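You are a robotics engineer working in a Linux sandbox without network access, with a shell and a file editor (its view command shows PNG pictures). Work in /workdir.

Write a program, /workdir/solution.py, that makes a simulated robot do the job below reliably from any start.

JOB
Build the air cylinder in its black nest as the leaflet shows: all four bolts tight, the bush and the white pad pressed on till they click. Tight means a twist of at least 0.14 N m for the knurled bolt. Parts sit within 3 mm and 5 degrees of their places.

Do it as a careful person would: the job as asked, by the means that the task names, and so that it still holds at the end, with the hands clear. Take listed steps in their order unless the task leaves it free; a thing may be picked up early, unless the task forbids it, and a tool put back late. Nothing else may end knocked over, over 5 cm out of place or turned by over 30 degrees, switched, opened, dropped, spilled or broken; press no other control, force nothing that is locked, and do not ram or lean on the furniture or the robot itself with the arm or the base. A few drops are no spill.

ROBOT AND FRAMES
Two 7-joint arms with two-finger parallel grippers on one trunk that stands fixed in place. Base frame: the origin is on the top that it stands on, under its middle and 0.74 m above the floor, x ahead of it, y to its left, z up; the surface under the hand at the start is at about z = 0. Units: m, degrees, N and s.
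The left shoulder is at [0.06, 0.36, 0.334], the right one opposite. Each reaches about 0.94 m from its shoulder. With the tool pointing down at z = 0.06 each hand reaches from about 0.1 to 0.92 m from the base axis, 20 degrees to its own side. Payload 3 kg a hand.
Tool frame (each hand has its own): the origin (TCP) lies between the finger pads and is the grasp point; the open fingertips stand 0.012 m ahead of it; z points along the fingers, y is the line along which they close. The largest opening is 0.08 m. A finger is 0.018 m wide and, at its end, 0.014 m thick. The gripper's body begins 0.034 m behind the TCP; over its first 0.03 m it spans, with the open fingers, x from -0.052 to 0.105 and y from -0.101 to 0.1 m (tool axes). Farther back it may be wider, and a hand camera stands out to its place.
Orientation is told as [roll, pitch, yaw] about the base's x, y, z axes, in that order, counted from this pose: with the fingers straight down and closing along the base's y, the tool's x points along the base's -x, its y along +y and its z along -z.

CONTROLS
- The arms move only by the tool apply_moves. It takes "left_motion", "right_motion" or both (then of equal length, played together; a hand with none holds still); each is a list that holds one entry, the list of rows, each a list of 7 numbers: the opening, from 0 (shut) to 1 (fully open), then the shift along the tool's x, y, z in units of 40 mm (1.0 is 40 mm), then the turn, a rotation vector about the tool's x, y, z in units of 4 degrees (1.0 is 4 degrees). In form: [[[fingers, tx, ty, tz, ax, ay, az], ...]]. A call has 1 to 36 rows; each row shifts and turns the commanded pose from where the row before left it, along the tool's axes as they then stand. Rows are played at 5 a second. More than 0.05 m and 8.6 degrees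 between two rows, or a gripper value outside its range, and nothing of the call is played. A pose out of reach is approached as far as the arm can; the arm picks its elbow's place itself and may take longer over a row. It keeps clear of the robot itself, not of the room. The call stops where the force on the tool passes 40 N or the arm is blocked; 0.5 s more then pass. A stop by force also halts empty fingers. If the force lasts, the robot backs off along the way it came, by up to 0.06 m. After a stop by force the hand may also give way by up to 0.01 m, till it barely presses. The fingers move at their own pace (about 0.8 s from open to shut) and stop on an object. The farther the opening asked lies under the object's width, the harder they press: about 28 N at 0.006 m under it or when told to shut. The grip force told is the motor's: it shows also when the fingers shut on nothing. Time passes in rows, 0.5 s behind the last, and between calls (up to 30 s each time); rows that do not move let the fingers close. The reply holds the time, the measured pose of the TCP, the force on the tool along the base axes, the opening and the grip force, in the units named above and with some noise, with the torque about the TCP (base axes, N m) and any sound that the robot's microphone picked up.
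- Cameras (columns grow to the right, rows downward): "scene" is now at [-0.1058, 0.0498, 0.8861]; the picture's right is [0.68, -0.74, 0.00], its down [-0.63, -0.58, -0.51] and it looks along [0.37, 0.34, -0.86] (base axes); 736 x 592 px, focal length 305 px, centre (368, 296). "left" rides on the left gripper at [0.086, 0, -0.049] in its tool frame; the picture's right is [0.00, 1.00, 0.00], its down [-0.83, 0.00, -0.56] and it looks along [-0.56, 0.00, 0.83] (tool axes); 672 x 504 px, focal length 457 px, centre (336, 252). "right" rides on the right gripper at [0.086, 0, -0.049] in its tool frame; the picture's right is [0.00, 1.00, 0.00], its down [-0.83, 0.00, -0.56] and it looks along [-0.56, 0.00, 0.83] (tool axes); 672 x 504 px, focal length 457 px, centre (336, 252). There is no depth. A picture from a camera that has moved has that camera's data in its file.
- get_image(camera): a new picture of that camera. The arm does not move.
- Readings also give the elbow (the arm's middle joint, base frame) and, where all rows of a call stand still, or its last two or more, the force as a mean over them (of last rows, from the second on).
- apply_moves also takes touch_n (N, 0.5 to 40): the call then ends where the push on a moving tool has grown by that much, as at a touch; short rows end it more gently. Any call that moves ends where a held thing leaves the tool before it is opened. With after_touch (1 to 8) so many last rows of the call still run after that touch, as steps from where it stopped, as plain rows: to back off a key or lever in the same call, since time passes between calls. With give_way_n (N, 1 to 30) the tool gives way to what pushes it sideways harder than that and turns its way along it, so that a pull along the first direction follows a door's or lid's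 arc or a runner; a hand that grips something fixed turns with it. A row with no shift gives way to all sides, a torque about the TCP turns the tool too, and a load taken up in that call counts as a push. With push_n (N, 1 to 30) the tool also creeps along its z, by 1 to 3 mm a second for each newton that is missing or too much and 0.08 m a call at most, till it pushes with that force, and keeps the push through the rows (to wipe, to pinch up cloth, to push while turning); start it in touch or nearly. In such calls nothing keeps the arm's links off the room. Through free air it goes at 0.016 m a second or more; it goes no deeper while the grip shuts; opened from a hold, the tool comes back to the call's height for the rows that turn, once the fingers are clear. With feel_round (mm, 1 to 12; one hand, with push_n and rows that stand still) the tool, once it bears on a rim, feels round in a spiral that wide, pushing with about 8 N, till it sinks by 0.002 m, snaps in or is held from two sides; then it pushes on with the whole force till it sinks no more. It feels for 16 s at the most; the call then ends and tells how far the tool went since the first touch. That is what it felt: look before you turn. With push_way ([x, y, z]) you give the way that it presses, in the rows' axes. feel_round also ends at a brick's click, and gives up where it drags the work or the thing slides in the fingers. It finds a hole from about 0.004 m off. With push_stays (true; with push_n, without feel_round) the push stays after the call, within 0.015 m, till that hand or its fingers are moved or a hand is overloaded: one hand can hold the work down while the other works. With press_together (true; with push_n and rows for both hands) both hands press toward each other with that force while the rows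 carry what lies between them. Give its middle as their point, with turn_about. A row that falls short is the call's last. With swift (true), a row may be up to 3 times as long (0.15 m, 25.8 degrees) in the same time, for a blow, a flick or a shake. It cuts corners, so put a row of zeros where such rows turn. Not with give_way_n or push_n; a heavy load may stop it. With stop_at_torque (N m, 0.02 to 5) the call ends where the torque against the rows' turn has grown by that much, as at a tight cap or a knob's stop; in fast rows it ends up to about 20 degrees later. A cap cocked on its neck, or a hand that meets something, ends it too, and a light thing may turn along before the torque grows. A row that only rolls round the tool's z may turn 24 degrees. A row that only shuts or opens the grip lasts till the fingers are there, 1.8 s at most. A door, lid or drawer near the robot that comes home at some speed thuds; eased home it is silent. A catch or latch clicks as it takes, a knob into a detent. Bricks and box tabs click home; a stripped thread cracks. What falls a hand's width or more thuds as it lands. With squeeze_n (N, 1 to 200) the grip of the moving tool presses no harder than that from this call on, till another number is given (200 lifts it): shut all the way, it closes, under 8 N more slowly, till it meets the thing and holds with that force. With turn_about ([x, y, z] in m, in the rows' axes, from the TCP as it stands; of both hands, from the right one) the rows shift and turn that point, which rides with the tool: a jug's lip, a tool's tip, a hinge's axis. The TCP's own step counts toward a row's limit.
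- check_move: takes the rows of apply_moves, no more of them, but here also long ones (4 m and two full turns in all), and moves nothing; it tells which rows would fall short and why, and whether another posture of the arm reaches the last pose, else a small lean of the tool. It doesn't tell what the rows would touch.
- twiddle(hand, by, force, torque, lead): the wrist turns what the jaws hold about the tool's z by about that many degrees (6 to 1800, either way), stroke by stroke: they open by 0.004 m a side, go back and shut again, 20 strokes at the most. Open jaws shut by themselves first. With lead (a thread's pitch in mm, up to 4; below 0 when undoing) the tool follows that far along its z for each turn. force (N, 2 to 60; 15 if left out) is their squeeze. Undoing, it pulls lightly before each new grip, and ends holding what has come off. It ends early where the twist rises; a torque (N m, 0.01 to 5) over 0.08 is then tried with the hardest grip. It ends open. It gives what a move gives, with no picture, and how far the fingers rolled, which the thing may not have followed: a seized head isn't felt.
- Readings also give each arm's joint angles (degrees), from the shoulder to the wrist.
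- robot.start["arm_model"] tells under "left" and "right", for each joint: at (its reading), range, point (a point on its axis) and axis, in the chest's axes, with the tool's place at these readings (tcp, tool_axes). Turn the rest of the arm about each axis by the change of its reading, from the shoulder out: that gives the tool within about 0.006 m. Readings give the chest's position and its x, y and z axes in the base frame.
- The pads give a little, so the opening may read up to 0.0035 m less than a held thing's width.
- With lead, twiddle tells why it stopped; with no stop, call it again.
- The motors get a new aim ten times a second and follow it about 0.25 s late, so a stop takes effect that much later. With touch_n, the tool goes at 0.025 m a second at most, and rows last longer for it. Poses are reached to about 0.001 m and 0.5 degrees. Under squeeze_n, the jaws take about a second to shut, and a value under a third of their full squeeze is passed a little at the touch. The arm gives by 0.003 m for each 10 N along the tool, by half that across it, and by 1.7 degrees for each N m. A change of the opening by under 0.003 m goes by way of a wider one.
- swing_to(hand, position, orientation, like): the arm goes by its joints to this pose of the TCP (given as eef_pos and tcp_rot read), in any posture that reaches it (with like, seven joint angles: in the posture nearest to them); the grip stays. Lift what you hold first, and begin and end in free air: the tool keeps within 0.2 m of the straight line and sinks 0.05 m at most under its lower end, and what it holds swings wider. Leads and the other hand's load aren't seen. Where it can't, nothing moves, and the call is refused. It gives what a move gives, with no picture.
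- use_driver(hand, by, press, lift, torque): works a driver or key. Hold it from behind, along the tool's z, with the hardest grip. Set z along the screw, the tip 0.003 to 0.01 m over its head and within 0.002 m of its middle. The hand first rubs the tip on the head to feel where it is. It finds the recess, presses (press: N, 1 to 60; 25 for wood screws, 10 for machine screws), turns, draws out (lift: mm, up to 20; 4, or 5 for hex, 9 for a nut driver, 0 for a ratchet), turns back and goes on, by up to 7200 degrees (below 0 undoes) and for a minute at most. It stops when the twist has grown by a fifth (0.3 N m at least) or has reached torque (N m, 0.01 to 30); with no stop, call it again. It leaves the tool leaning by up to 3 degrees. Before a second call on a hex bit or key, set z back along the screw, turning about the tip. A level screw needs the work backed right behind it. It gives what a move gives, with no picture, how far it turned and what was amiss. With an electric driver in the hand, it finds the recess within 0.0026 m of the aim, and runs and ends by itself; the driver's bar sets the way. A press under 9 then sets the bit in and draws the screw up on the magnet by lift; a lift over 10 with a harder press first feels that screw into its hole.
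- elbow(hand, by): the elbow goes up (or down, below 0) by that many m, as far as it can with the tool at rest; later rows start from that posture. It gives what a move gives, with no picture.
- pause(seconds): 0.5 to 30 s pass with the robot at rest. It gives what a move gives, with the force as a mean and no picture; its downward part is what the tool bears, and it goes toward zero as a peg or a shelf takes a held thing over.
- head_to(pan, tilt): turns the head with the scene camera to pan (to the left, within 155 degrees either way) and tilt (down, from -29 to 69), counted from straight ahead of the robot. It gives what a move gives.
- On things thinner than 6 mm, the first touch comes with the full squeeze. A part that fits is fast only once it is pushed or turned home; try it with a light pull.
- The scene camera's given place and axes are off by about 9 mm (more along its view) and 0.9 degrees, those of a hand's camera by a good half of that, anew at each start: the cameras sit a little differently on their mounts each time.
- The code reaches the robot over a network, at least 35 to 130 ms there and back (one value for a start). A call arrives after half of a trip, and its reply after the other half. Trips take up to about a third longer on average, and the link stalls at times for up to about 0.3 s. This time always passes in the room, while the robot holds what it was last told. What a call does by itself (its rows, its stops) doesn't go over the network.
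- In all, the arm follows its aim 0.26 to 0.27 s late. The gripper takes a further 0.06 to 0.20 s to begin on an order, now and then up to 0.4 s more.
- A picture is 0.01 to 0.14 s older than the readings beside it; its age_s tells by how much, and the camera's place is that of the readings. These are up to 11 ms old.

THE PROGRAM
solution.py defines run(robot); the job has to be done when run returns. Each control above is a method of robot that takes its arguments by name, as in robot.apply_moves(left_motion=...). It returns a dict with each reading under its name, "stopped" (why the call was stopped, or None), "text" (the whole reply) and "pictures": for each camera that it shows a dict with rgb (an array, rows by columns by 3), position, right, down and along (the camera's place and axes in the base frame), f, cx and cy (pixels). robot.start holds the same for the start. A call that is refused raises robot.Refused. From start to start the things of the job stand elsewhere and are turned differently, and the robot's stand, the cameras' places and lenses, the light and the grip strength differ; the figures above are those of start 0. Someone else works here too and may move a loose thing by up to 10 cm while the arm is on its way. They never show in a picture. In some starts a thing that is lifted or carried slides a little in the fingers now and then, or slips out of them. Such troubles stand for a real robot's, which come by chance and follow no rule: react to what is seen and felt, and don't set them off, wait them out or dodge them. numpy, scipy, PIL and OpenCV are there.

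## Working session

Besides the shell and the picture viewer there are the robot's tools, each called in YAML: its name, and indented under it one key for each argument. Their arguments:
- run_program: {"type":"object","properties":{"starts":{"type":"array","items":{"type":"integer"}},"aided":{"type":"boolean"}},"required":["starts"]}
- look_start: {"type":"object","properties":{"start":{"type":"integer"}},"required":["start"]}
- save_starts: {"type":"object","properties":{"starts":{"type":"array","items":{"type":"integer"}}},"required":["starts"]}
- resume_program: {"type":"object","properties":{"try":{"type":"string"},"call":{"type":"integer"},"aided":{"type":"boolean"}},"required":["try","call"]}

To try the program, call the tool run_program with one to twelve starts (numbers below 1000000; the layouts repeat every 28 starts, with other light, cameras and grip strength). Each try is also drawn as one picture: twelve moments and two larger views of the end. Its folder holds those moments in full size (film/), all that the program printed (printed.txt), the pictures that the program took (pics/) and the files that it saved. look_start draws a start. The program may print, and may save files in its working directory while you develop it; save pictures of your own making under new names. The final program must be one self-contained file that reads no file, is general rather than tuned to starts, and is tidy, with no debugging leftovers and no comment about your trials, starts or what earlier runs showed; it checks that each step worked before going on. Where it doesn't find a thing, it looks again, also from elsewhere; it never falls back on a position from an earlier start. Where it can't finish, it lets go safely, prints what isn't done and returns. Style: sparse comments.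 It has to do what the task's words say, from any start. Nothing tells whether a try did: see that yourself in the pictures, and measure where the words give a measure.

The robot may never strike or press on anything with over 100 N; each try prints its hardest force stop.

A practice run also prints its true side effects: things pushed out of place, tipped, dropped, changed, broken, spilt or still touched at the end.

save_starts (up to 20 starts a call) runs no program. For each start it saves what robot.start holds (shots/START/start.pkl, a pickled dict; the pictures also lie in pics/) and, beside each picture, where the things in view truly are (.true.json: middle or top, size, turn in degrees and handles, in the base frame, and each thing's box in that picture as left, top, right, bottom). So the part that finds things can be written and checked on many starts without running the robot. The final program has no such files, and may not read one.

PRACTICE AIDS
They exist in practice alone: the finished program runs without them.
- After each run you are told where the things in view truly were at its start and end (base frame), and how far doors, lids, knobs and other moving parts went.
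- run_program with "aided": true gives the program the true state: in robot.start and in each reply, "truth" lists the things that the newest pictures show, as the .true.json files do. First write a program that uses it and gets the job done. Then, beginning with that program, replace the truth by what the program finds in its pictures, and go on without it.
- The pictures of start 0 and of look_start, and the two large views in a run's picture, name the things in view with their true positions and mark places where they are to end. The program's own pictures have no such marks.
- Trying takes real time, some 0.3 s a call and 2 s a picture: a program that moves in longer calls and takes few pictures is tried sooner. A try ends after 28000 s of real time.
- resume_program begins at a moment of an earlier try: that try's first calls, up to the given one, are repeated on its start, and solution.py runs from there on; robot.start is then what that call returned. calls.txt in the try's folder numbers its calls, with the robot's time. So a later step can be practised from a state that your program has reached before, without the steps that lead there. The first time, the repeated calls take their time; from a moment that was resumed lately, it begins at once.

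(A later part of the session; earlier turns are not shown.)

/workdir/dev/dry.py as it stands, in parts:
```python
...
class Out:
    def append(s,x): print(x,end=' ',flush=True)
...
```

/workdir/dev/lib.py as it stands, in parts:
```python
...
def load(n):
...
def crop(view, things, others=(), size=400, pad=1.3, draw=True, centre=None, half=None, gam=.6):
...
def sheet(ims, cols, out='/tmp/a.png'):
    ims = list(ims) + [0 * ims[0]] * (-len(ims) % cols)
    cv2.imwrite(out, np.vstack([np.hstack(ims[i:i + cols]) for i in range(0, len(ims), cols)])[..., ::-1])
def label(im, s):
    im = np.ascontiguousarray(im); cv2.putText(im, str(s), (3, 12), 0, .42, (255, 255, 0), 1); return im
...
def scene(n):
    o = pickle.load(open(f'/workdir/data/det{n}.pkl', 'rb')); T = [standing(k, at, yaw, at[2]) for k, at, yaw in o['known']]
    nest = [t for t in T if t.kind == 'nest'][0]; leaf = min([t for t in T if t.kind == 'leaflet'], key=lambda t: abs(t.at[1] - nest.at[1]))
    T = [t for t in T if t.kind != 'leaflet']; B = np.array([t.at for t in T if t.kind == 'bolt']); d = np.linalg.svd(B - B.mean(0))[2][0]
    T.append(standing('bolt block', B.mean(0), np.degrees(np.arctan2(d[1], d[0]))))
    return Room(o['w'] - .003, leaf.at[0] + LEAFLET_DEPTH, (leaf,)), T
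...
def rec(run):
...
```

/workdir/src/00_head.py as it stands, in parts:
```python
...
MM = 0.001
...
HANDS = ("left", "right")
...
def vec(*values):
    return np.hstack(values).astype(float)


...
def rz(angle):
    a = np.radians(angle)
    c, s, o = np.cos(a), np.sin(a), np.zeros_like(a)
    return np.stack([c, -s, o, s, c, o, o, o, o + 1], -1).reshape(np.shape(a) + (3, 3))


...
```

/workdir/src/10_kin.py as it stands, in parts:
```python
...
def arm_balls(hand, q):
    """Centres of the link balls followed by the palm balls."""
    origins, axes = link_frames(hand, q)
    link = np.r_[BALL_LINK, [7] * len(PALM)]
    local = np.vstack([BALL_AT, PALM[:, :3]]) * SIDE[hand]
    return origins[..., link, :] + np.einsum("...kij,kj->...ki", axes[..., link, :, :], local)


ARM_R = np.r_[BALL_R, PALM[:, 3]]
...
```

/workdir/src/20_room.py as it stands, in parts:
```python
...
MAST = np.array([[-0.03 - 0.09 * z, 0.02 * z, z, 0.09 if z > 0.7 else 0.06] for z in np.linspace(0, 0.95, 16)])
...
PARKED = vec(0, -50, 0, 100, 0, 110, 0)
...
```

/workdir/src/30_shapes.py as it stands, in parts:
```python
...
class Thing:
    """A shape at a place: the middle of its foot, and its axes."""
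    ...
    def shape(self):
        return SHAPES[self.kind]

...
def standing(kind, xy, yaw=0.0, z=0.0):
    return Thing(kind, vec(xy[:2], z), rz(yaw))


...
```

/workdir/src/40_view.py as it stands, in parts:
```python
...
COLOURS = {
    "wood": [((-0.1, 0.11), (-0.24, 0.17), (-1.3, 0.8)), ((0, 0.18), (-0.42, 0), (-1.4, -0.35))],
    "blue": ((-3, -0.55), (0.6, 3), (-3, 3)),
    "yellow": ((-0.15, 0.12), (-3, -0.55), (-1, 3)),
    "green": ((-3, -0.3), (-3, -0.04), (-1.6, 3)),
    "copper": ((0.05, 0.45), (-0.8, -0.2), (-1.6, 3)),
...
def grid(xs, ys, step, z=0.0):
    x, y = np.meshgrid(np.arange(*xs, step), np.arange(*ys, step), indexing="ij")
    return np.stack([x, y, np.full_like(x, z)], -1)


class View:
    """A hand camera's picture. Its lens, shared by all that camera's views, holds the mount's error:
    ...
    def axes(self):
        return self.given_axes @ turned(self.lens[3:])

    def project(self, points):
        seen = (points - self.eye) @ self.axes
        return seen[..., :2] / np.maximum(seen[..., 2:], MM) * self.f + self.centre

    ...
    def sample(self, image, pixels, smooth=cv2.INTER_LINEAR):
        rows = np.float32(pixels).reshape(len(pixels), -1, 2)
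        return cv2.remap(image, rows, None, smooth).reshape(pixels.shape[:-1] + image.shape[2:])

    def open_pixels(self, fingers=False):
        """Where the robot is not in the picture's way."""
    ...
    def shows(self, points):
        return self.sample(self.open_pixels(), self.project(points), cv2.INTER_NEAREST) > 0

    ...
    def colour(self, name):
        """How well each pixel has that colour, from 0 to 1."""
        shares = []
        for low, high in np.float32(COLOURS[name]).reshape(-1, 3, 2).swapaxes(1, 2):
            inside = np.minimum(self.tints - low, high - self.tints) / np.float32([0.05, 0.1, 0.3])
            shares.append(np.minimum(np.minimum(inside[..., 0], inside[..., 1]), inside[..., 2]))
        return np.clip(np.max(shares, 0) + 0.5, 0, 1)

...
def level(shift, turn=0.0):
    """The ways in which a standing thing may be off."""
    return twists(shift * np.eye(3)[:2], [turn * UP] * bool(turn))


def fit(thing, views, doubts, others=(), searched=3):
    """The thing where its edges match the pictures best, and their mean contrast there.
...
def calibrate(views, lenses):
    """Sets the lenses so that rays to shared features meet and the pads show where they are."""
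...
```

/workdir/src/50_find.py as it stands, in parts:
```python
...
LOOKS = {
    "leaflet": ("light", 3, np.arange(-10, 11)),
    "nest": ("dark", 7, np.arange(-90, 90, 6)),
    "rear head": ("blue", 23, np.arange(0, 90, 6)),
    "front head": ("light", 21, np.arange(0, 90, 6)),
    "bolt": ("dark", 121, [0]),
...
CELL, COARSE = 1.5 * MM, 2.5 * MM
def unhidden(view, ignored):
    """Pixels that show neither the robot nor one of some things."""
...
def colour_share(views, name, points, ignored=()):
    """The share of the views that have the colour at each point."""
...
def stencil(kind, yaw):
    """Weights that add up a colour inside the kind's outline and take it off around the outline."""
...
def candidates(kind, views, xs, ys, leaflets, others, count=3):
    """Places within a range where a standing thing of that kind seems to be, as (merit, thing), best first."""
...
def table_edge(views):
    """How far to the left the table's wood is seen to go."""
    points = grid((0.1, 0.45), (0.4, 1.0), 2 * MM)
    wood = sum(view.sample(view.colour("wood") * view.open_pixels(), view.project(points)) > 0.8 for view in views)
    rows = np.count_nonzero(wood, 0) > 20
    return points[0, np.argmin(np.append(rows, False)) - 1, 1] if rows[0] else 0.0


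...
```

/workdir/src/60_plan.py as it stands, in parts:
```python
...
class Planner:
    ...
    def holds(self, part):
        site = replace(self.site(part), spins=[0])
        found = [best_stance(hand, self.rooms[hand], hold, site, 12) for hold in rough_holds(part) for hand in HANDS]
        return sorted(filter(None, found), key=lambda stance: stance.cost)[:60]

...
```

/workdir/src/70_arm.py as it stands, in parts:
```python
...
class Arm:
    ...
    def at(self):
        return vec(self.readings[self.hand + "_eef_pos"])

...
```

```bash
cd /workdir && ls runs/030_start252 && ls runs/030_start252/pics | wc -l && ls runs/030_start252/pics | tail -8 && ls runs/030_start255/pics | head -60 | tr '\n' ' ' && tail -50 runs/030_start252/calls.txt | cut -c1-200 | head -30 && cat dev/lib.py
```

```text
calls.txt
film
film.png
pics
printed.txt
solution.py
230
865_left.json
865_left.png
918_left.json
918_left.png
955_left.json
955_left.png
979_right.json
979_right.png
000_left.json 000_left.png 000_right.json 000_right.png 000_scene.json 000_scene.png 013_left.json 013_left.png 018_left.json 018_left.png 023_left.json 023_left.png 026_left.json 026_left.png 031_left.json 031_left.png 038_left.json 038_left.png 045_left.json 045_left.png 055_right.json 055_right.png 058_right.json 058_right.png 067_right.json 067_right.png 074_right.json 074_right.png 081_right.json 081_right.png 088_right.json 088_right.png 094_right.json 094_right.png 099_right.json 099_right.png 104_right.json 104_right.png 120_left.json 120_left.png 126_left.json 126_left.png 133_left.json 133_left.png 137_left.json 137_left.png 147_left.json 147_left.png 1005 1767.3 s swing_to
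1006 1768.5 s pause
1007 1768.6 s get_image
1008 1772.1 s swing_to
1009 1773.3 s pause
1010 1773.4 s get_image
1011 1777.0 s swing_to
1012 1778.1 s pause
1013 1778.3 s get_image
1014 1781.9 s swing_to
1015 1783.0 s pause
1016 1783.2 s get_image
1017 1786.8 s swing_to
1018 1787.9 s pause
1019 1788.1 s get_image
1020 1791.5 s swing_to
1021 1792.6 s pause
1022 1792.8 s get_image
1023 1796.2 s swing_to
1024 1797.4 s pause
1025 1797.5 s get_image
1026 1801.0 s swing_to
1027 1802.2 s pause
1028 1802.3 s get_image
1029 1805.9 s swing_to
1030 1807.1 s pause
1031 1807.2 s get_image
1032 1810.7 s swing_to
1033 1811.9 s pause
1034 1812.1 s get_image
import glob, pickle, time, sys
for _f in sorted(glob.glob('/workdir/src/*.py')): exec(compile(open(_f).read(), _f, 'exec'))
np.set_printoptions(suppress=True, precision=2, linewidth=170)
NAMES = {'cylinder barrel': 'barrel', 'return spring': 'spring', 'guide bush': 'bush', 'knurled bolt': 'bolt', 'clamp pad': 'pad'}
def rot_of(r, h): return Rotation.from_euler('xyz', r[h + '_tcp_rot'], degrees=True).as_matrix() @ DOWN
_a = np.radians(34.09)
MOUNT0 = np.array([[0, 1, 0], [-np.cos(_a), 0, -np.sin(_a)], [-np.sin(_a), 0, np.cos(_a)]]).T
def truth_things(tl):
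    out = []
    for t in tl:
        k = NAMES.get(t['name'], t['name'])
        if k not in SHAPES: continue
        c = np.array(t['centre']); yaw = t['yaw']
        if k == 'rear head': yaw = yaw + 90; c = c + rz(yaw) @ vec(.0075, 0, 0)
        th = standing(k, c, yaw, t['foot_top_z'][0])
        if not any(o.kind == k and norm(o.at - th.at) < .01 for o in out): out.append(th)
    return out
def load(n):
    st, S = pickle.load(open(f'/workdir/data/s{n}.pkl', 'rb'))
    lenses = {h: np.zeros(6) for h in HANDS}; views = []; tl = list(st['truth'])
    for h, p, t, r in S:
        o = HANDS[h == 'left']
        balls = np.vstack([MAST, np.c_[arm_balls(h, np.array(r[h + '_joint angles'])), ARM_R][:len(BALL_R)], np.c_[arm_balls(o, PARKED), ARM_R]])
        v = View(p, lenses[h], r[h + '_width'], balls); v.hand = h; views.append(v); tl += t
    for h in HANDS:
        b = np.mean([v.tcp - r[h + '_eef_pos'] for v, (g, p, t, r) in zip(views, S) if g == h], 0)
        for v in views:
            if v.hand == h: v.tcp -= b; v.given_at -= b
    return st, views, lenses, truth_things(tl), tl
def crop(view, things, others=(), size=400, pad=1.3, draw=True, centre=None, half=None, gam=.6):
    c = view.project(things[0].middle if centre is None else centre); h = (half or things[0].size * pad) * view.f / ((things[0].middle - view.eye) @ view.axes[:, 2])
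    g = np.linspace(-h, h, size); uv = np.stack(np.meshgrid(c[0] - g, c[1] - g), -1)
    im = view.sample(view.rgb, uv, cv2.INTER_CUBIC); im = np.uint8(255 * (im / 255) ** gam)
    if draw:
        for t in things:
            for p in (c + h - Edges(t, view, [o for o in [*others, *things] if o is not t], 0).pixels) / (2 * h) * (size - 1):
                cv2.circle(im, tuple(np.int32(p * 16)), 12, (255, 0, 255), -1, cv2.LINE_AA, 4)
    return im
def sheet(ims, cols, out='/tmp/a.png'):
    ims = list(ims) + [0 * ims[0]] * (-len(ims) % cols)
    cv2.imwrite(out, np.vstack([np.hstack(ims[i:i + cols]) for i in range(0, len(ims), cols)])[..., ::-1])
def label(im, s):
    im = np.ascontiguousarray(im); cv2.putText(im, str(s), (3, 12), 0, .42, (255, 255, 0), 1); return im
def loadc(n):
    st, views, lenses, things, tl = load(n)
    for h, l in pickle.load(open(f'/workdir/data/cal{n}.pkl', 'rb')).items(): lenses[h][:] = l
    return st, views, lenses, things, tl
def scene(n):
    o = pickle.load(open(f'/workdir/data/det{n}.pkl', 'rb')); T = [standing(k, at, yaw, at[2]) for k, at, yaw in o['known']]
    nest = [t for t in T if t.kind == 'nest'][0]; leaf = min([t for t in T if t.kind == 'leaflet'], key=lambda t: abs(t.at[1] - nest.at[1]))
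    T = [t for t in T if t.kind != 'leaflet']; B = np.array([t.at for t in T if t.kind == 'bolt']); d = np.linalg.svd(B - B.mean(0))[2][0]
    T.append(standing('bolt block', B.mean(0), np.degrees(np.arctan2(d[1], d[0]))))
    return Room(o['w'] - .003, leaf.at[0] + LEAFLET_DEPTH, (leaf,)), T
assert np.allclose(MOUNT0, CAMERA_AXES)
def rec(run):
    V, F, L = {}, [], None
    f = open(f'/workdir/runs/{run}/rec.pkl', 'rb')
    while True:
        try: a = pickle.load(f)
        except Exception: break
        if a[0] == 'view': V[a[1]] = a
        elif a[0] == 'fit': F.append(dict(thing=Thing(*a[1]), ids=a[2], doubts=a[3], others=[Thing(*o) for o in a[4]], res=Thing(*a[5]), c=a[6], caller=a[7]))
        elif a[0] == 'lens': L = a[1]
    class Lazy(dict):
        def __missing__(s, i):
            a = V[i]; v = View(dict(a[2], rgb=cv2.imdecode(a[2]['rgb'], 1)), a[3], a[4], a[5]); v.id = i; v.truth = a[6]; s[i] = v; return v
    Z = Lazy(); Z.ids = list(V); Z.raw = V
    return Z, F, L
def topmap(base, T, title='', balls=None, S=800, y1=None):
    y1 = y1 or base.left_wall + .04
    P = grid((-.08, .6), (y1 - .78, y1), 1 / S)[::-1, ::-1]; im = np.full(P.shape, 235, np.uint8)
    im[P[..., 1] > base.left_wall] = (60, 110, 60)
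    im[replace(base, left_wall=9, clutter=None, blocks=(), balls=()).gap(P[..., None, :], 0) < 0] = (200, 200, 255)
    if base.clutter is not None: im[Room(9, 9, clutter=base.clutter, balls=()).gap(P[..., None, :], 0) < 0] = (255, 200, 200)
    im[block_gaps(ARM_FEET, P).min(-1) < 0] = 170
    px = lambda p: (int((y1 - p[1]) * S), int((.6 - p[0]) * S))
    for t in sorted(T, key=lambda t: t.top[2]):
        im[block_gaps(t.blocks(), P).min(-1) < 0] = (int(min(255, t.top[2] * 2000)), 60, 160)
    for t in T:
        if 'bolt' not in t.kind: cv2.putText(im, t.kind[:4], (px(t.at)[0] - 12, px(t.at)[1] - int(t.shape.radius * S * .8) - 3), 0, .4, (0, 0, 0), 1)
    for b in balls if balls is not None else (): cv2.circle(im, px(b), int(b[3] * S), (0, 150, 0), 1)
    cv2.putText(im, str(title), (40, 20), 0, .6, (0, 0, 0), 2); return im
def scenec(n):
    base, T = scene(n); base.clutter = clutter_field(pickle.load(open(f'/workdir/data/H{n}.pkl', 'rb'))); return base, T
def survey_views(run):
    V,F,L=rec(run); n=pickle.load(open(f'/workdir/runs/{run}/state0.pkl','rb'))['calls']
    lens={'l':np.zeros(6),'r':np.zeros(6)}; vs=[]
    for i in V.ids:
        if i<=n: V[i].hand='l' if V[i].balls[-len(BALL_R),1]>0 else 'r'; V[i].lens=lens[V[i].hand]; vs.append(V[i])
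    return vs,lens,L
```

```bash
cd /workdir && ls runs/030_start252/pics | grep png | sort -n | tail -22 | tr '\n' ' '; cat runs/030_start252/pics/979_right.json; cat runs/030_start255/pics/120_left.json; python - <<'E'
import cv2, glob, numpy as np
f=sorted(glob.glob('runs/030_start252/pics/*.png'),key=lambda s:int(s.split('/')[-1].split('_')[0]))
a=[cv2.imread(x) for x in f[-18:-14]]
cv2.imwrite('/tmp/a.png',np.vstack([np.hstack(a[:2]),np.hstack(a[2:])]))
f=sorted(glob.glob('runs/030_start255/pics/*.png'),key=lambda s:int(s.split('/')[-1].split('_')[0]))[3:]
a=[cv2.resize(cv2.imread(x),(448,336),interpolation=cv2.INTER_AREA) for x in f[:20]]
cv2.imwrite('/tmp/b.png',np.vstack([np.hstack(a[i:i+4]) for i in range(0,20,4)]))
E
```

```text
918_left.png 955_left.png 979_right.png 1006_left.png 1031_right.png 1054_left.png 1070_left.png 1073_left.png 1076_left.png 1079_left.png 1082_left.png 1085_left.png 1088_left.png 1091_left.png 1094_left.png 1097_left.png 1100_left.png 1103_left.png 1106_left.png 1109_left.png 1112_left.png 1115_left.png {"position": [0.2841, 0.3472, 0.2017], "right": [-0.9654, 0.2609, 0.0015], "down": [0.1614, 0.5924, 0.7893], "along": [0.205, 0.7622, -0.614], "f": 457.4, "cx": 336.0, "cy": 252.0, "age_s": 0.109}{"position": [0.4419, 0.4637, 0.4521], "right": [-0.5024, 0.8646, 0.0012], "down": [0.8131, 0.473, -0.3392], "along": [-0.2939, -0.1694, -0.9407], "f": 457.4, "cx": 336.0, "cy": 252.0, "age_s": 0.038}
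```

View /tmp/a.png

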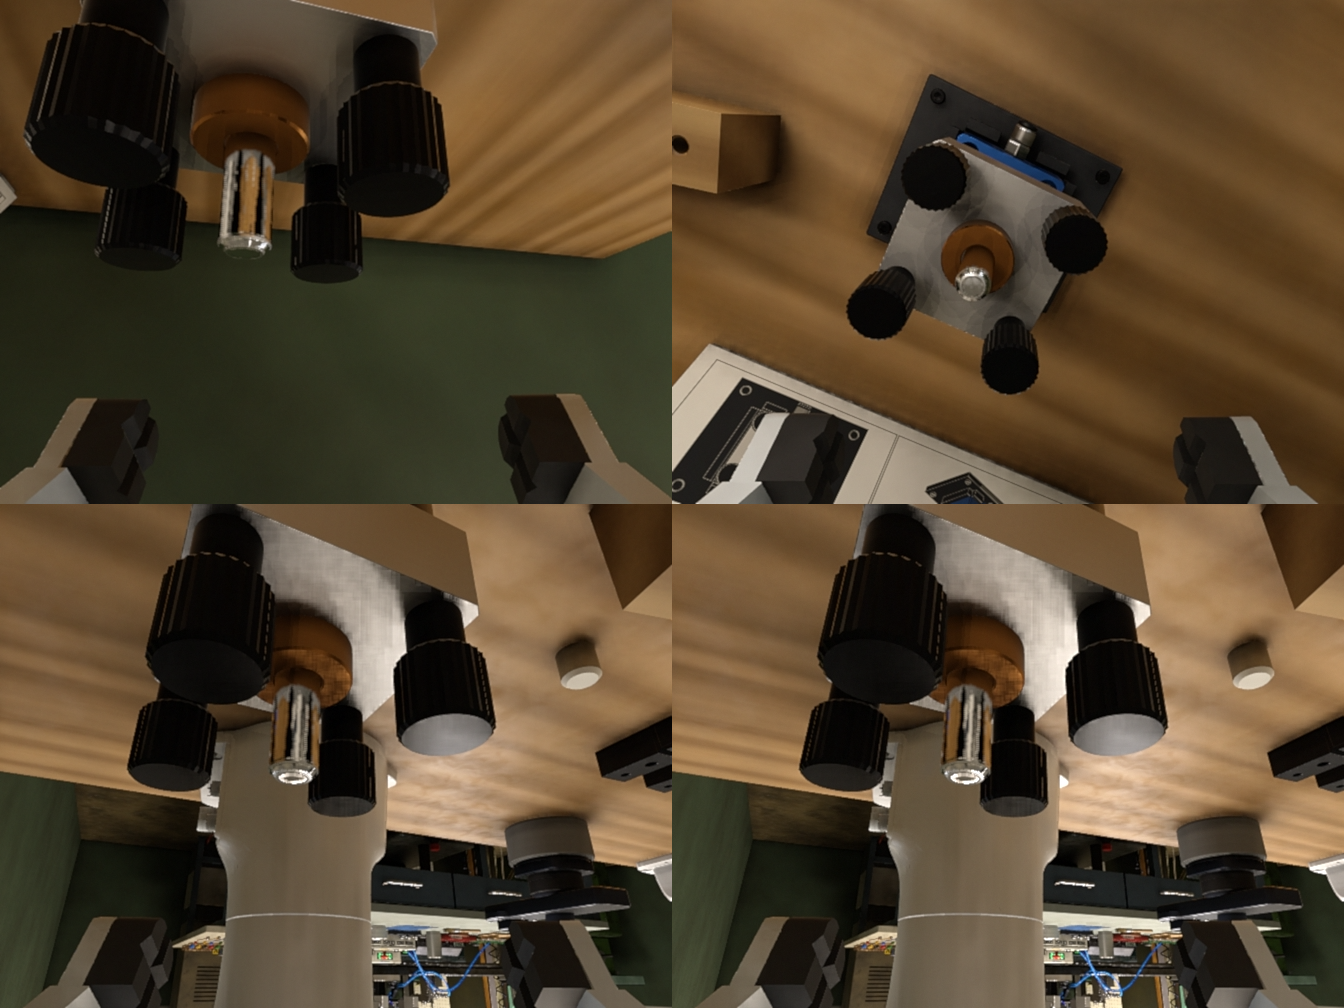

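View /tmp/b.png

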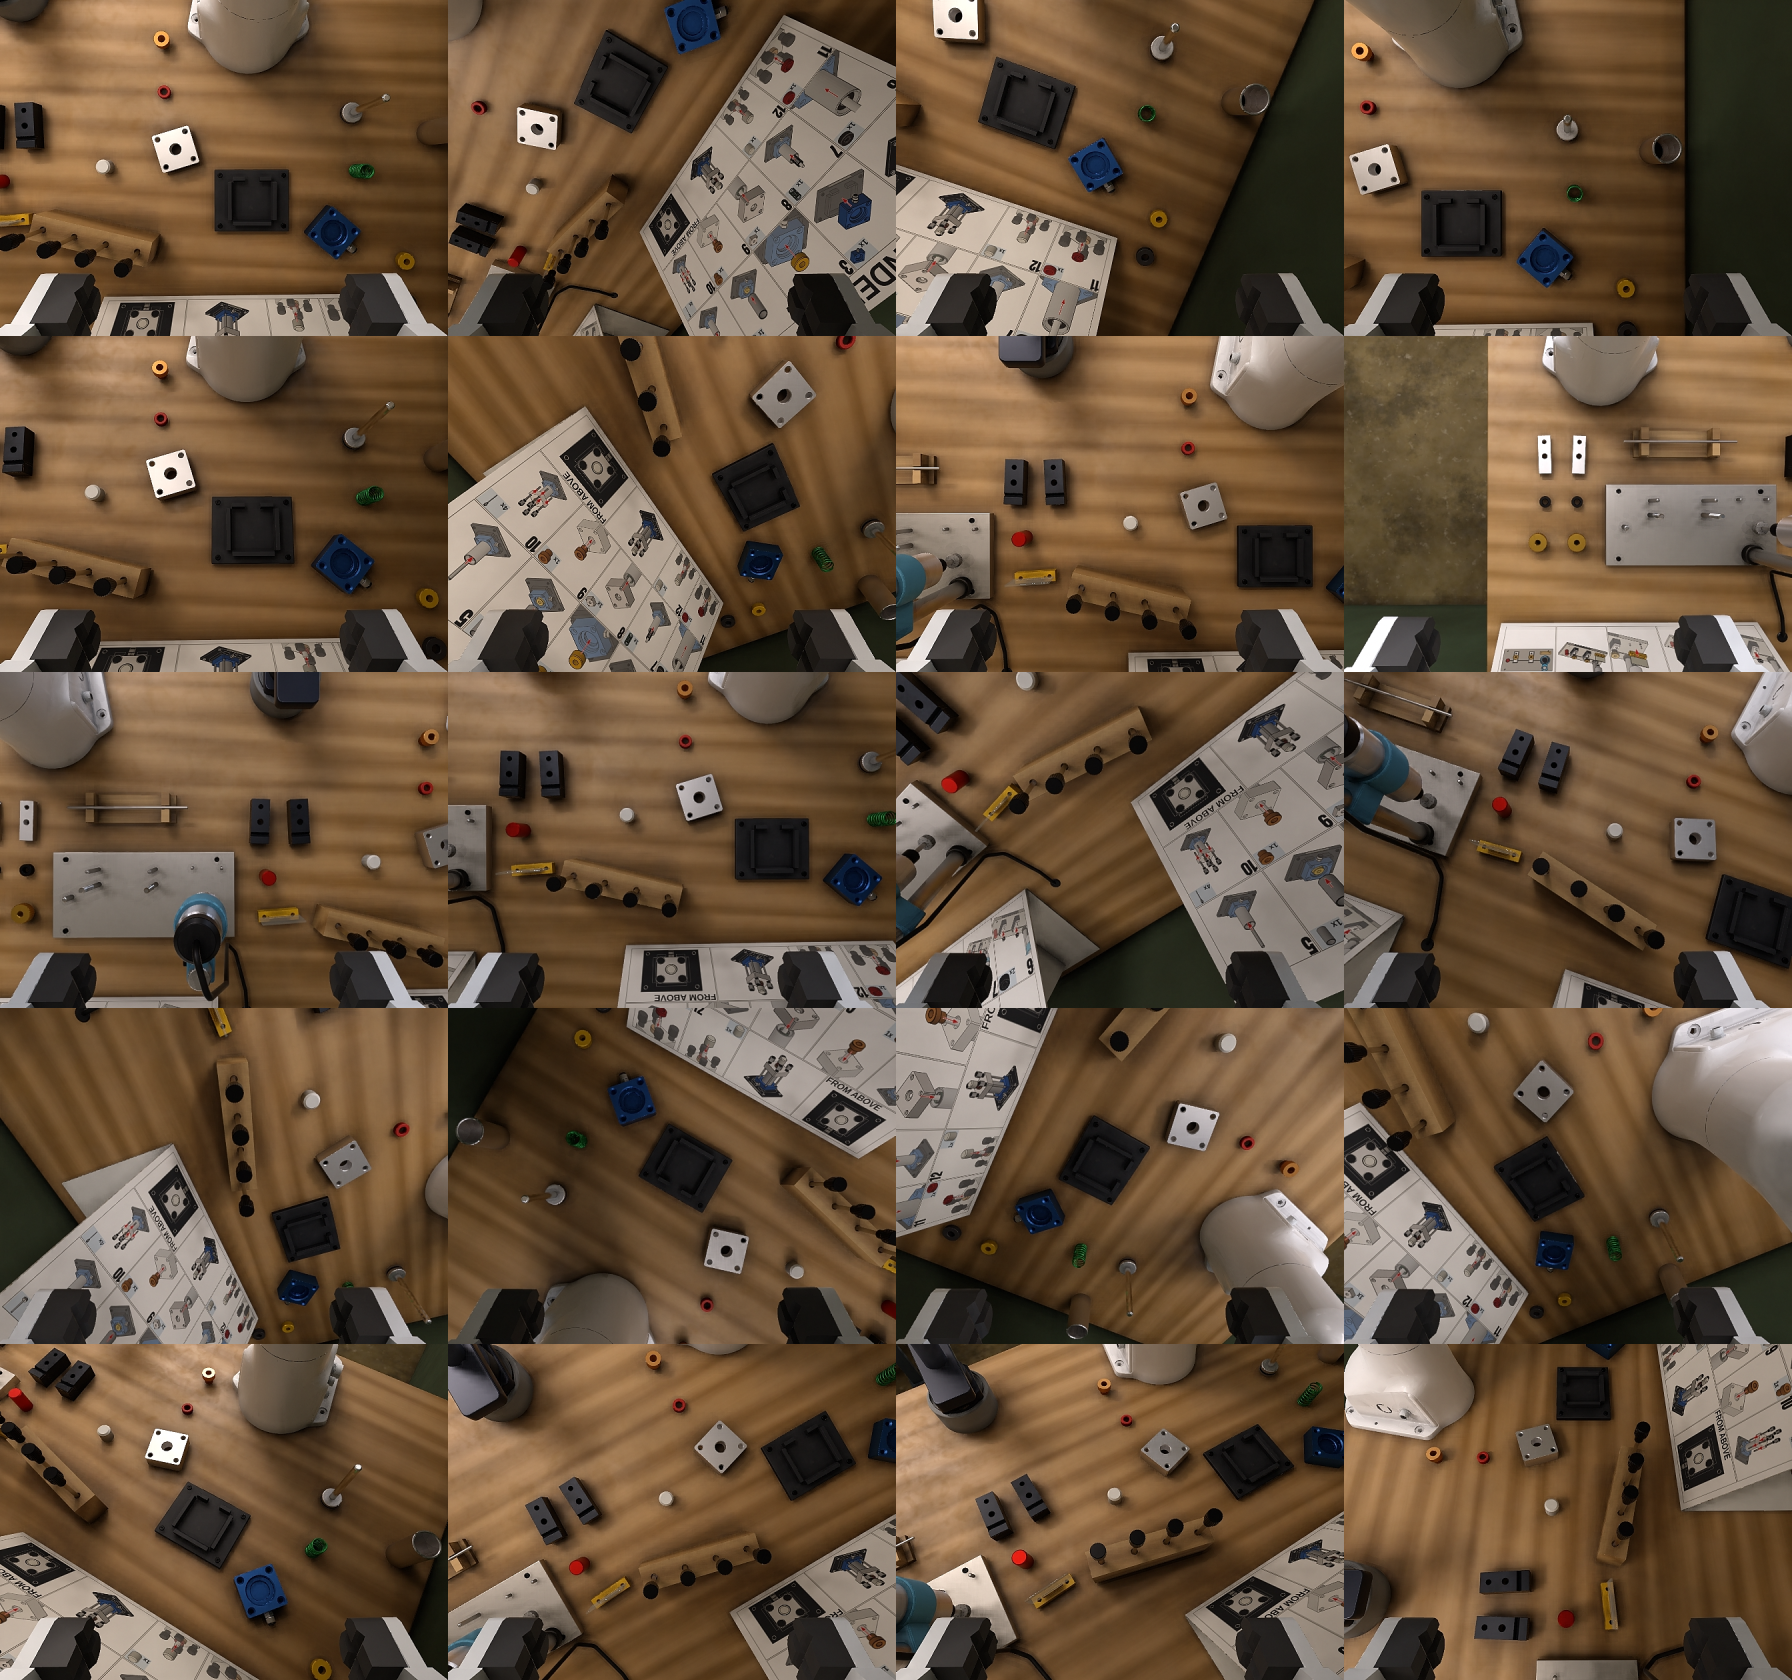

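```bash
cd /workdir && cat >> dev/lib.py <<'E'
def pics(run, lo=1, hi=10**9):
    import json
    lens={h:np.zeros(6) for h in HANDS}; out=[]
    balls=np.vstack([MAST]+[np.c_[arm_balls(h,PARKED),ARM_R][:5] for h in HANDS])
    for f in sorted(glob.glob(f'/workdir/runs/{run}/pics/*.json'),key=lambda s:int(s.split('/')[-1].split('_')[0])):
        n,h=f.split('/')[-1][:-5].split('_')
        if lo<=int(n)<=hi and h in HANDS:
            v=View(dict(json.load(open(f)),rgb=cv2.imread(f[:-4]+'png')[...,::-1]),lens[h],.0799,balls); v.id=int(n); v.hand=h; out.append(v)
    return out,lens
E
cat > /tmp/t1.py <<'E'
exec(open('/workdir/dev/lib.py').read())
V,lens=pics('030_start255'); calibrate(V[:13],list(lens.values())); print(lens)
b=standing('bush',vec(.085,.228)); b,c=fit(b,V,level(3*MM)); print(b.at,c)
ring=b.at+vec(0,0,.021)+8.5*MM*rz(np.arange(0,360,15))[:,0]
for v in V:
    if v.shows(ring).all(): print(v.id,np.median(v.sample(v.tints,v.project(ring)),0),np.median(v.sample(v.rgb,v.project(ring)),0),v.sample(v.colour('copper'),v.project(ring)).mean().round(2), 'around', np.median(v.sample(v.tints,v.project(b.at+vec(0,0,.021)+18*MM*rz(np.arange(0,360,15))[:,0])),0))
print([(round(m,3),t.at*1000) for m,t in candidates('bush',V[:13],(.02,.62),(-.15,.67),[],[],5)])
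sheet([label(crop(v,[b],draw=False,size=200,pad=2,gam=1),v.id) for v in V if v.shows(ring).all()],7)
E
OMP_NUM_THREADS=1 python /tmp/t1.py
```

```text
{'left': array([ 0.  , -0.  , -0.  ,  0.3 ,  0.24, -0.05]), 'right': array([ 0.  , -0.  , -0.  ,  0.55,  0.74,  0.04])}
[0.08 0.23 0.  ] 0.6248553732034332
13 [ 0.02 -0.24  0.58] [254. 179.  87.] 0.2 around [-0.05  0.11  0.24]
26 [ 0.04 -0.22  0.73] [253.  176.5  87. ] 0.35 around [-0.05  0.12  0.37]
31 [ 0.03 -0.22  0.67] [252.  178.   89.5] 0.33 around [-0.04  0.1   0.25]
45 [ 0.1  -0.23  0.17] [169.5 109.5  51. ] 0.75 around [-0.01  0.05 -0.01]
58 [ 0.09 -0.2   0.25] [161.  108.5  54.5] 0.45 around [ 0.01  0.01 -0.04]
67 [ 0.12 -0.27  0.22] [156. 102.  48.] 1.0 around [-0.02  0.05  0.15]
81 [ 0.08 -0.2   0.26] [151. 103.  54.] 0.53 around [-0.    0.03  0.04]
99 [ 0.12 -0.25  0.19] [155. 101.  48.] 0.93 around [-0.02  0.07  0.18]
120 [-0.28  0.26  0.91] [255.  253.5 226. ] 0.0 around [-0.05  0.13  0.31]
126 [ 0.1  -0.22  0.24] [174.  113.5  54. ] 0.72 around [-0.01  0.06  0.04]
133 [ 0.05 -0.11  0.46] [201. 138.  75.] 0.0 around [-0.01  0.08  0.08]
137 [ 0.04 -0.09  0.5 ] [192.5 130.   68. ] 0.0 around [-0.02  0.09  0.1 ]
147 [ 0.06 -0.23  0.64] [239.  163.   78.5] 0.7 around [-0.04  0.11  0.18]
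[(np.float64(0.003), array([534.88, 632.71,   0.  ])), (np.float64(0.003), array([578.51, 619.87,   0.  ])), (np.float64(0.002), array([440.35, 650.73,   0.  ])), (np.float64(0.002), array([483.31, 639.85,   0.  ])), (np.float64(0.001), array([340.13, 653.53,   0.  ]))]
```

View /tmp/a.png

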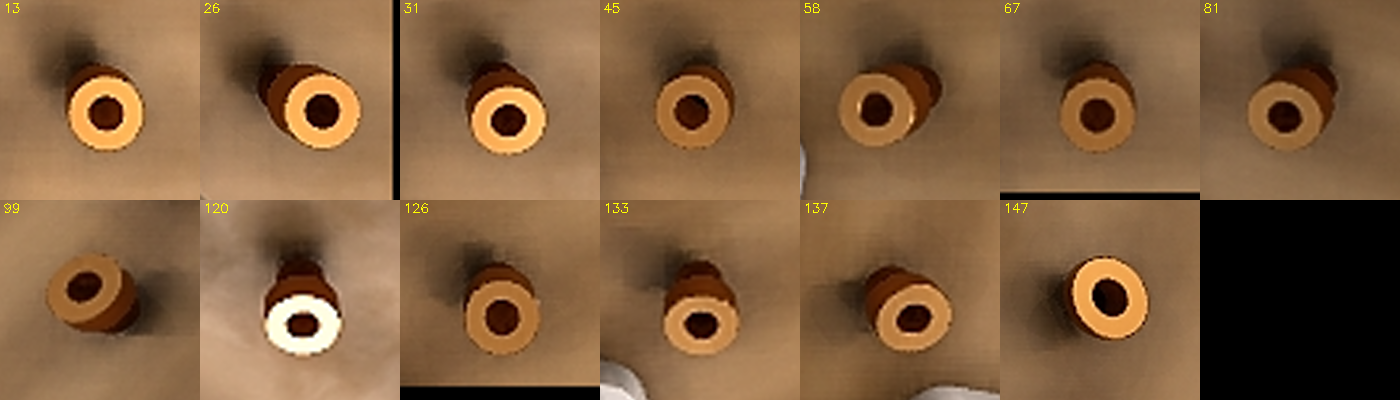

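```bash
cd /workdir && cat > /tmp/t1.py <<'E'
exec(open('/workdir/dev/lib.py').read())
np.set_printoptions(precision=0)
V,lens=pics('030_start255'); calibrate(V[:13],list(lens.values())); V=V[:13]
wall=table_edge(V)+.002
leaf=[candidates('leaflet',V,(.3,.65),(0,wall),[],[],3)[0][1]]
t0=time.time()
for m,t in candidates('bush',V,(.02,.62),(-.15,wall),leaf,[],14): c=fit(t,V,level(MM))[1]; print(round(m,3),t.at*1000,round(c,2),round(m/c/c,2))
print(time.time()-t0)
P=grid((.02,.62),(-.15,wall),CELL,.02); s=colour_share(V,'copper',P,leaf); r=cv2.filter2D(s,-1,stencil('bush',0))
cv2.imwrite('/tmp/a.png',np.hstack([s,np.clip(r*2,0,1)])[::-1,::-1]*255)
E
OMP_NUM_THREADS=1 python /tmp/t1.py; cat dev/det.py | head -40; ls runs | sed 's/_.*//' | uniq -c | tr '\n' ' '; ls runs/*/rec.pkl | wc -l
```

```text
0.089 [ 84. 228.   0.] 0.62 0.23
0.008 [574. 582.   0.] 0.17 0.28
0.006 [536. 576.   0.] 0.14 0.35
0.005 [579. 620.   0.] 0.11 0.4
0.004 [609. 587.   0.] 0.14 0.2
0.003 [480. 622.   0.] 0.13 0.2
0.003 [535. 633.   0.] 0.1 0.29
0.003 [535. 598.   0.] 0.1 0.27
0.002 [440. 651.   0.] 0.08 0.29
0.002 [483. 640.   0.] 0.08 0.25
0.001 [340. 654.   0.] 0.07 0.29
0.001 [296. 664.   0.] 0.06 0.23
0.001 [339. 571.   0.] 0.07 0.21
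0.001 [381. 650.   0.] 0.05 0.22
1.9470486640930176
exec(open('/workdir/dev/lib.py').read())
for n in map(int,sys.argv[1:]):
    st, views, lenses, things, tl = loadc(n); t0=time.time()
    wall=[t for t in tl if t['name']=='spark guard'][0]['centre'][1]+.707
    w=table_edge(views[:6]); out={'wall':w-wall}
    c=candidates('leaflet',views,(.3,.65),(-.75,w),count=3); out['leaflet']=[(x[0],*x[2:],*x[1].at[:2],x[1].yaw) for x in c]
    out['lt']=sorted({(*t['centre'][:2],t['yaw']) for t in tl if t['name']=='leaflet'})
    leaf=[x[1] for x in c[:2]]; known=[]
    for k in list(LOOKS)[1:]:
        m=4 if k=='bolt' else 1
        c=candidates(k,views,(.02,.62),(-.3 if k=='nest' else known[0].at[1]-.52,w),leaf,known,m+2,BOLT_FOOT*(k=='bolt'))
        known+=[x[1] for x in c[:m]]
        T=[t for t in things if t.kind==k] or known[:1]
        out[k]=[(x[0],*x[2:],min(norm(t.at-x[1].at) for t in T)*1000, wrap(x[1].yaw-T[0].yaw*(k!='nest'),90 if k=='front head' else 360)*(k in('nest','rear head','front head'))) for x in c]
    out['t']=time.time()-t0; out['known']=[(t.kind,t.at,t.yaw) for t in leaf+known]; out['w']=w
    pickle.dump(out,open(f'/workdir/data/det{n}.pkl','wb'))
      1 002       1 004       2 005       2 006       1 007       1 008       1 009       1 010       1 011       2 012       3 013      12 014      12 015       2 016       2 017       1 018       1 019       4 020       1 021       1 022       1 023      12 024       1 025      12 026      12 027      12 028      12 029      12 030 72[ WARN:0@4.827] global loadsave.cpp:1063 imwrite_ Unsupported depth image for selected encoder is fallbacked to CV_8U.
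```

View /tmp/a.png

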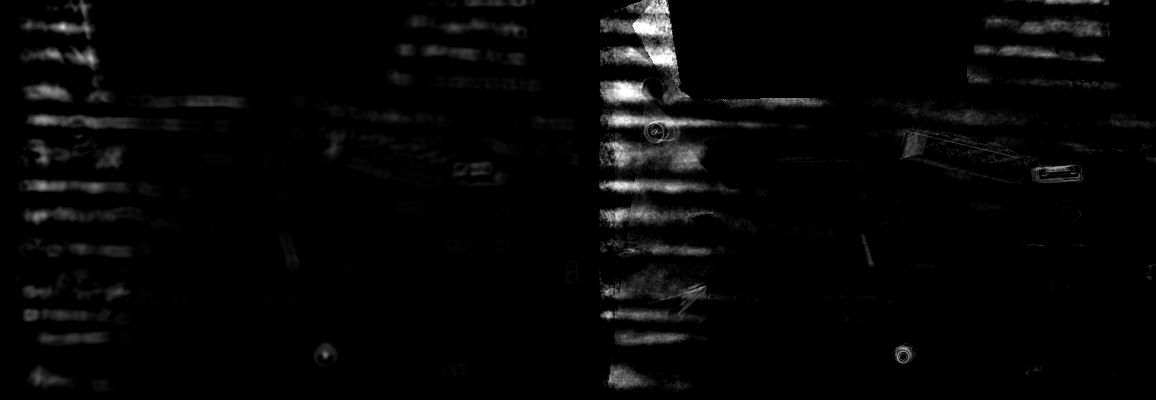

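```bash
cd /workdir && cat > /tmp/t2.py <<'E'
exec(open('/workdir/dev/lib.py').read())
import os
out=[];wood=[]
runs=[f.split('/')[-2] for f in sorted(glob.glob('/workdir/runs/*/rec.pkl'))]
for run in runs[int(sys.argv[1])::2]:
    if not os.path.exists(f'runs/{run}/state0.pkl') or not os.path.exists(f'runs/{run}/pics'): continue
    d=pickle.load(open(f'runs/{run}/state0.pkl','rb'))
    V,lens=pics(run,1,115); V=V[:13]
    if len(V)<10: continue
    for h in HANDS: lens[h][:]=d['arms'][h][0]
    T=[Thing(*t) for t in d['lists']['loose']]; allT=T+[Thing(*t) for t in d['lists']['fixtures']]+[Thing(*t) for t in d['built'].values()]; leaf=[Thing(*l) for l in d['base'][2]]
    nest=allT[-1]
    P=grid((.1,.5),(nest.at[1]-.3,d['base'][0]-.01),.02).reshape(-1,3)
    for v in V:
        for t in T:
            r=t.shape.radius; face=grid((-r,r),(-r,r),r/5,LOOKS[t.kind][1]*MM); p=t.at+face[t.shape.holds(face)]@t.axes.T
            if v.shows(p).all(): out.append((run,t.kind,v.sample(v.tints,v.project(p))))
        ok=v.sample(unhidden(v,allT+leaf),v.project(P),cv2.INTER_NEAREST)>0
        if ok.any(): wood.append((run,v.sample(v.tints,v.project(P[ok]))))
pickle.dump((out,wood),open(f'/tmp/tints{sys.argv[1]}.pkl','wb')); print(len(set(o[0] for o in out)))
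E
cat > /tmp/t1.py <<'E'
exec(open('/workdir/dev/lib.py').read())
V,lens=pics('030_start252',1070,1070); v=V[0]
im=v.rgb.copy(); im[v.open_pixels()==0]//=2; im[v.open_pixels()==0]+=np.uint8([90,0,90])
cv2.circle(im,tuple(np.int32(v.project(vec(.308,.444,.135)))),5,(0,255,0),-1); cv2.imwrite('/tmp/a.png',im[...,::-1])
E
export OMP_NUM_THREADS=1; python /tmp/t1.py; time (python /tmp/t2.py 0 & python /tmp/t2.py 1; wait)
```

```text
33Traceback (most recent call last):
  File "/tmp/t2.py", line 11, in <module>
    T=[Thing(*t) for t in d['lists']['loose']]; allT=T+[Thing(*t) for t in d['lists']['fixtures']]+[Thing(*t) for t in d['built'].values()]; leaf=[Thing(*l) for l in d['base'][2]]
                          ~^^^^^^^^^
KeyError: 'lists'

real	0m20.847s
user	0m18.709s
sys	0m0.500s
```

View /tmp/a.png

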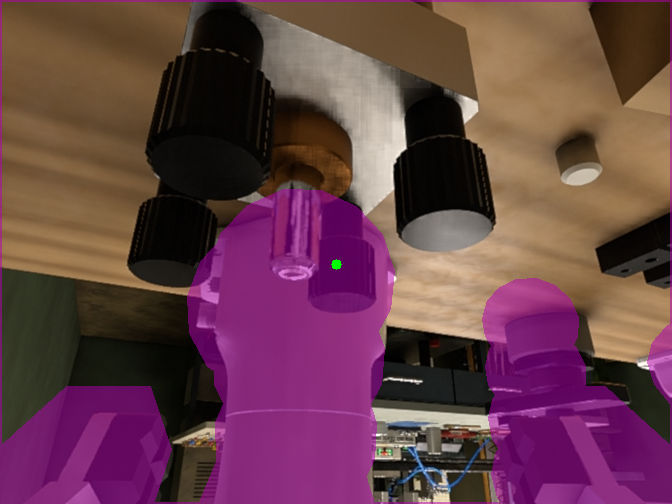

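```bash
cd /workdir && sed -i "s/^    V,lens=pics(run,1,115)/    if 'lists' not in d: continue\n    V,lens=pics(run,1,115)/" /tmp/t2.py && export OMP_NUM_THREADS=1 && (python /tmp/t2.py 0 & python /tmp/t2.py 1; wait) && cat > /tmp/t3.py <<'E'
exec(open('/workdir/dev/lib.py').read())
O=[];W=[]
for k in (0,1):
    o,w=pickle.load(open(f'/tmp/tints{k}.pkl','rb')); O+=o; W+=w
Wd=np.vstack([w for _,w in W])
def col(t,box):
    s=[]
    for low,high in np.float32(box).reshape(-1,3,2).swapaxes(1,2): s.append((np.minimum(t-low,high-t)/np.float32([.05,.1,.3])).min(-1))
    return np.clip(np.max(s,0)+.5,0,1)
for kind in list(LOOKS)[2:]:
    runs=sorted({r for r,k,_ in O if k==kind})
    m=np.array([np.mean([col(t,COLOURS[LOOKS[kind][0]]).mean() for r,k,t in O if k==kind and r==run]) for run in runs])
    print(kind,len(m),np.sort(m)[:6],np.median(m).round(2),'wood',col(Wd,COLOURS[LOOKS[kind][0]]).mean().round(3))
B=np.vstack([t for r,k,t in O if k=='bush']); ims=[]
for lo,hi in ((-3,-1),(-1,-.6),(-.6,-.3),(-.3,0),(0,.3),(.3,3)):
    im=np.zeros((300,300,3),np.uint8)
    for X,c in ((Wd,1),(B,0)):
        x=X[(X[:,2]>lo)&(X[:,2]<=hi)]; H=np.histogram2d(x[:,1],x[:,0],100,((-.9,.6),(-.3,.6)))[0]/len(X)
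        im[...,c]=cv2.resize(np.uint8(np.clip(np.log(1+H*6e4)*60,0,255)),(300,300),interpolation=0)
    for v in np.arange(-.2,.6,.1): im[:,int((v+.3)/.9*300),2]=120+135*(abs(v)<.01)
    for v in np.arange(-.8,.6,.2): im[int((v+.9)/1.5*300),:,2]=120+135*(abs(v)<.01)
    ims.append(label(im,(lo,hi,round(((B[:,2]>lo)&(B[:,2]<=hi)).mean(),2))))
sheet(ims,3)
E
python /tmp/t3.py
```

```text
33
33
rear head 66 [0.8  0.82 0.84 0.85 0.86 0.86] 0.99 wood 0.001
front head 66 [0.93 0.97 0.98 0.98 0.98 0.99] 1.0 wood 0.0
bolt 66 [0.72 0.72 0.74 0.75 0.75 0.75] 0.8 wood 0.0
cushion ring 66 [0.87 0.91 0.92 0.92 0.93 0.94] 0.99 wood 0.0
wiper ring 66 [0.91 0.95 0.96 0.97 0.97 0.97] 1.0 wood 0.0
spring 66 [0.73 0.74 0.76 0.77 0.77 0.77] 0.87 wood 0.0
bush 66 [0.27 0.32 0.35 0.36 0.4  0.48] 0.95 wood 0.023
magnet ring 66 [0.88 0.89 0.89 0.9  0.91 0.91] 0.97 wood 0.0
pad 66 [0.8  0.81 0.82 0.83 0.84 0.86] 1.0 wood 0.0
barrel 66 [0.56 0.79 0.85 0.85 0.86 0.86] 0.94 wood 0.0
piston 66 [0.57 0.59 0.62 0.69 0.7  0.71] 0.85 wood 0.0
```

View /tmp/a.png

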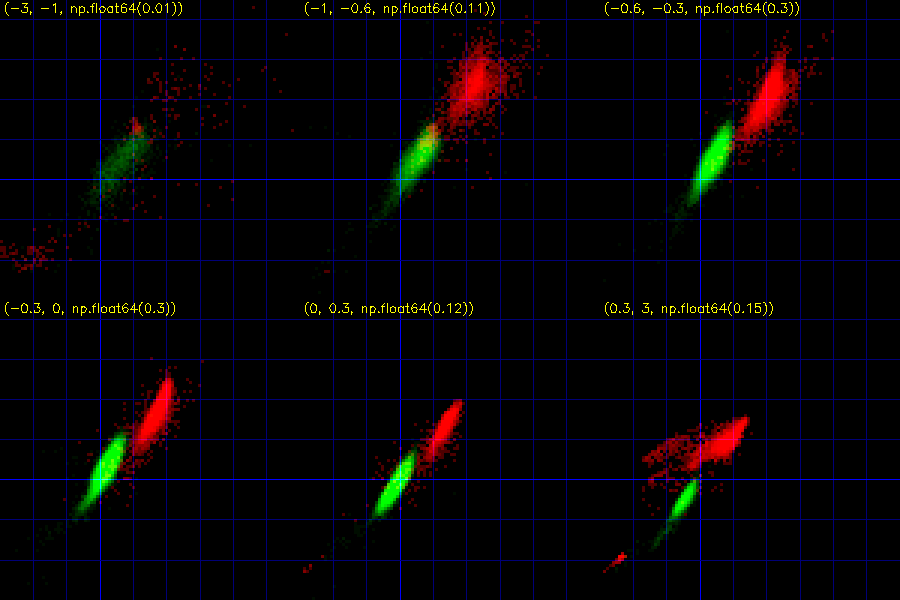

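```bash
cd /workdir && cat dev/sub.py && cat > /tmp/t4.py <<'E'
exec(open('/tmp/t3.py').read().split('for kind in')[0])
runs=sorted({r for r,k,_ in O})
for box in (COLOURS['copper'],[((0.11, 0.45), (-0.8, -0.15), (-1.6, 3)),((-0.2, 0.2), (-0.45, -0.06), (0.15, 3))],[((0.11, 0.45), (-0.8, -0.15), (-1.6, 3)),((-0.2, 0.2), (-0.45, -0.1), (0.15, 3))],[((0.1, 0.45), (-0.8, -0.15), (-1.6, 3)),((-0.2, 0.2), (-0.45, -0.08), (0.25, 3))],[((0.12, 0.45), (-0.8, -0.15), (-1.6, 3)),((-0.2, 0.2), (-0.45, -0.1), (0.15, 3))]):
    m=np.array([np.mean([col(t,box).mean() for r,k,t in O if k=='bush' and r==run]) for run in runs])
    w=np.array([col(np.vstack([t for r,t in W if r==run]),box).mean() for run in runs])
    print(np.sort(m)[:6],np.median(m).round(2),'wood %',np.sort(w)[-4:]*100,w.mean().round(4),{k:round(float(np.mean([col(t,box).mean() for r,kk,t in O if kk==k])),2) for k in('cushion ring','wiper ring','barrel','piston')})
E
python /tmp/t4.py
```

```text
def sub(p,*pairs):
    p='/workdir/'+p; s=open(p).read()
    for a,b in zip(pairs[::2],pairs[1::2]):
        assert a in s,a
        s=s.replace(a,b)
    open(p,'w').write(s)
def cut(p,a,b,new):
    p='/workdir/'+p; s=open(p).read(); i=s.index(a); j=s.index(b,i) if b else len(s)
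    open(p,'w').write(s[:i]+new+s[j:])
[0.27 0.32 0.35 0.36 0.4  0.48] 0.95 wood % [4.82 5.56 5.57 5.59] 0.0237 {'cushion ring': 0.01, 'wiper ring': 0.0, 'barrel': 0.0, 'piston': 0.01}
[0.12 0.15 0.79 0.84 0.85 0.86] 0.97 wood % [2.22 2.41 2.48 3.03] 0.0148 {'cushion ring': 0.01, 'wiper ring': 0.0, 'barrel': 0.0, 'piston': 0.0}
[0.12 0.15 0.66 0.84 0.85 0.86] 0.97 wood % [0.93 0.96 1.05 1.09] 0.0047 {'cushion ring': 0.01, 'wiper ring': 0.0, 'barrel': 0.0, 'piston': 0.0}
[0.19 0.24 0.72 0.85 0.85 0.86] 0.97 wood % [1.49 1.51 1.62 1.66] 0.0062 {'cushion ring': 0.01, 'wiper ring': 0.0, 'barrel': 0.0, 'piston': 0.0}
[0.06 0.08 0.65 0.82 0.84 0.86] 0.95 wood % [0.65 0.66 0.66 0.95] 0.0034 {'cushion ring': 0.0, 'wiper ring': 0.0, 'barrel': 0.0, 'piston': 0.0}
```

```bash
cd /workdir && cat >> /tmp/t4.py <<'E'
for k in np.argsort(m)[:3]:
    run=runs[k]; d=pickle.load(open(f'runs/{run}/state0.pkl','rb')); n=int(run.split('start')[1])%28
    print(run,[t[1]*1000 for t in d['lists']['loose'] if t[0]=='bush'],[t.at*1000 for t in scene(n)[1] if t.kind=='bush'])
E
python /tmp/t4.py | tail -3; for r in $(python /tmp/t4.py | tail -3 | head -2 | cut -d' ' -f1); do echo $r; cat runs/$r/printed.txt | head; grep -E "SEARCHED bush" runs/$r/log.txt | cut -c1-250; done
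```

```text
026_start171 [array([569.79, 581.23,   0.  ])] [array([ 84.41, 227.71,   0.  ])]
027_start171 [array([573.52, 581.52,   0.  ])] [array([ 84.41, 227.71,   0.  ])]
024_start149 [array([160.13,  45.41,   0.  ])] [array([160.22,  44.4 ,   0.  ])]
026_start171
test drop piston
.py", line 965, in <genexpr>
    yield from ((fit(replace(pose, axes=pose.axes @ spin), views, doubts, others, 4)[0], 0.9) for spin in spins)
                 ~~~^^^^^^^^^^^^^^^^^^^^^^^^^^^^^^^^^^^^^^^^^^^^^^^^^^^^^^^^^^^^^^^^
TypeError: fit() takes from 3 to 4 positional arguments but 5 were given

027_start171
test drop piston
the bolt has left the fingers
the bolt has left the fingers
STEP FAILED bolt 4 the bolt 4 cannot be brought to its place
test drop pad
no arm gets at the pad
no arm gets at the pad
no arm gets at the pad
no arm gets at the pad
no arm gets at the pad
>> SEARCHED bush [ 84.4 227.5   0. ] yaw -0.0 lean [0. 0.] tilt 0 middle [ 84.4 227.5  10.6] from [573.5 581.5  10.6] TRUE [ 85. 228.  11.] z[0.0, 0.021] yaw -25.0 tilt 0 [518, 524, 528, 532, 536, 540, 544, 549, 553, 557, 562, 567, 570, 575, 580, 584
```

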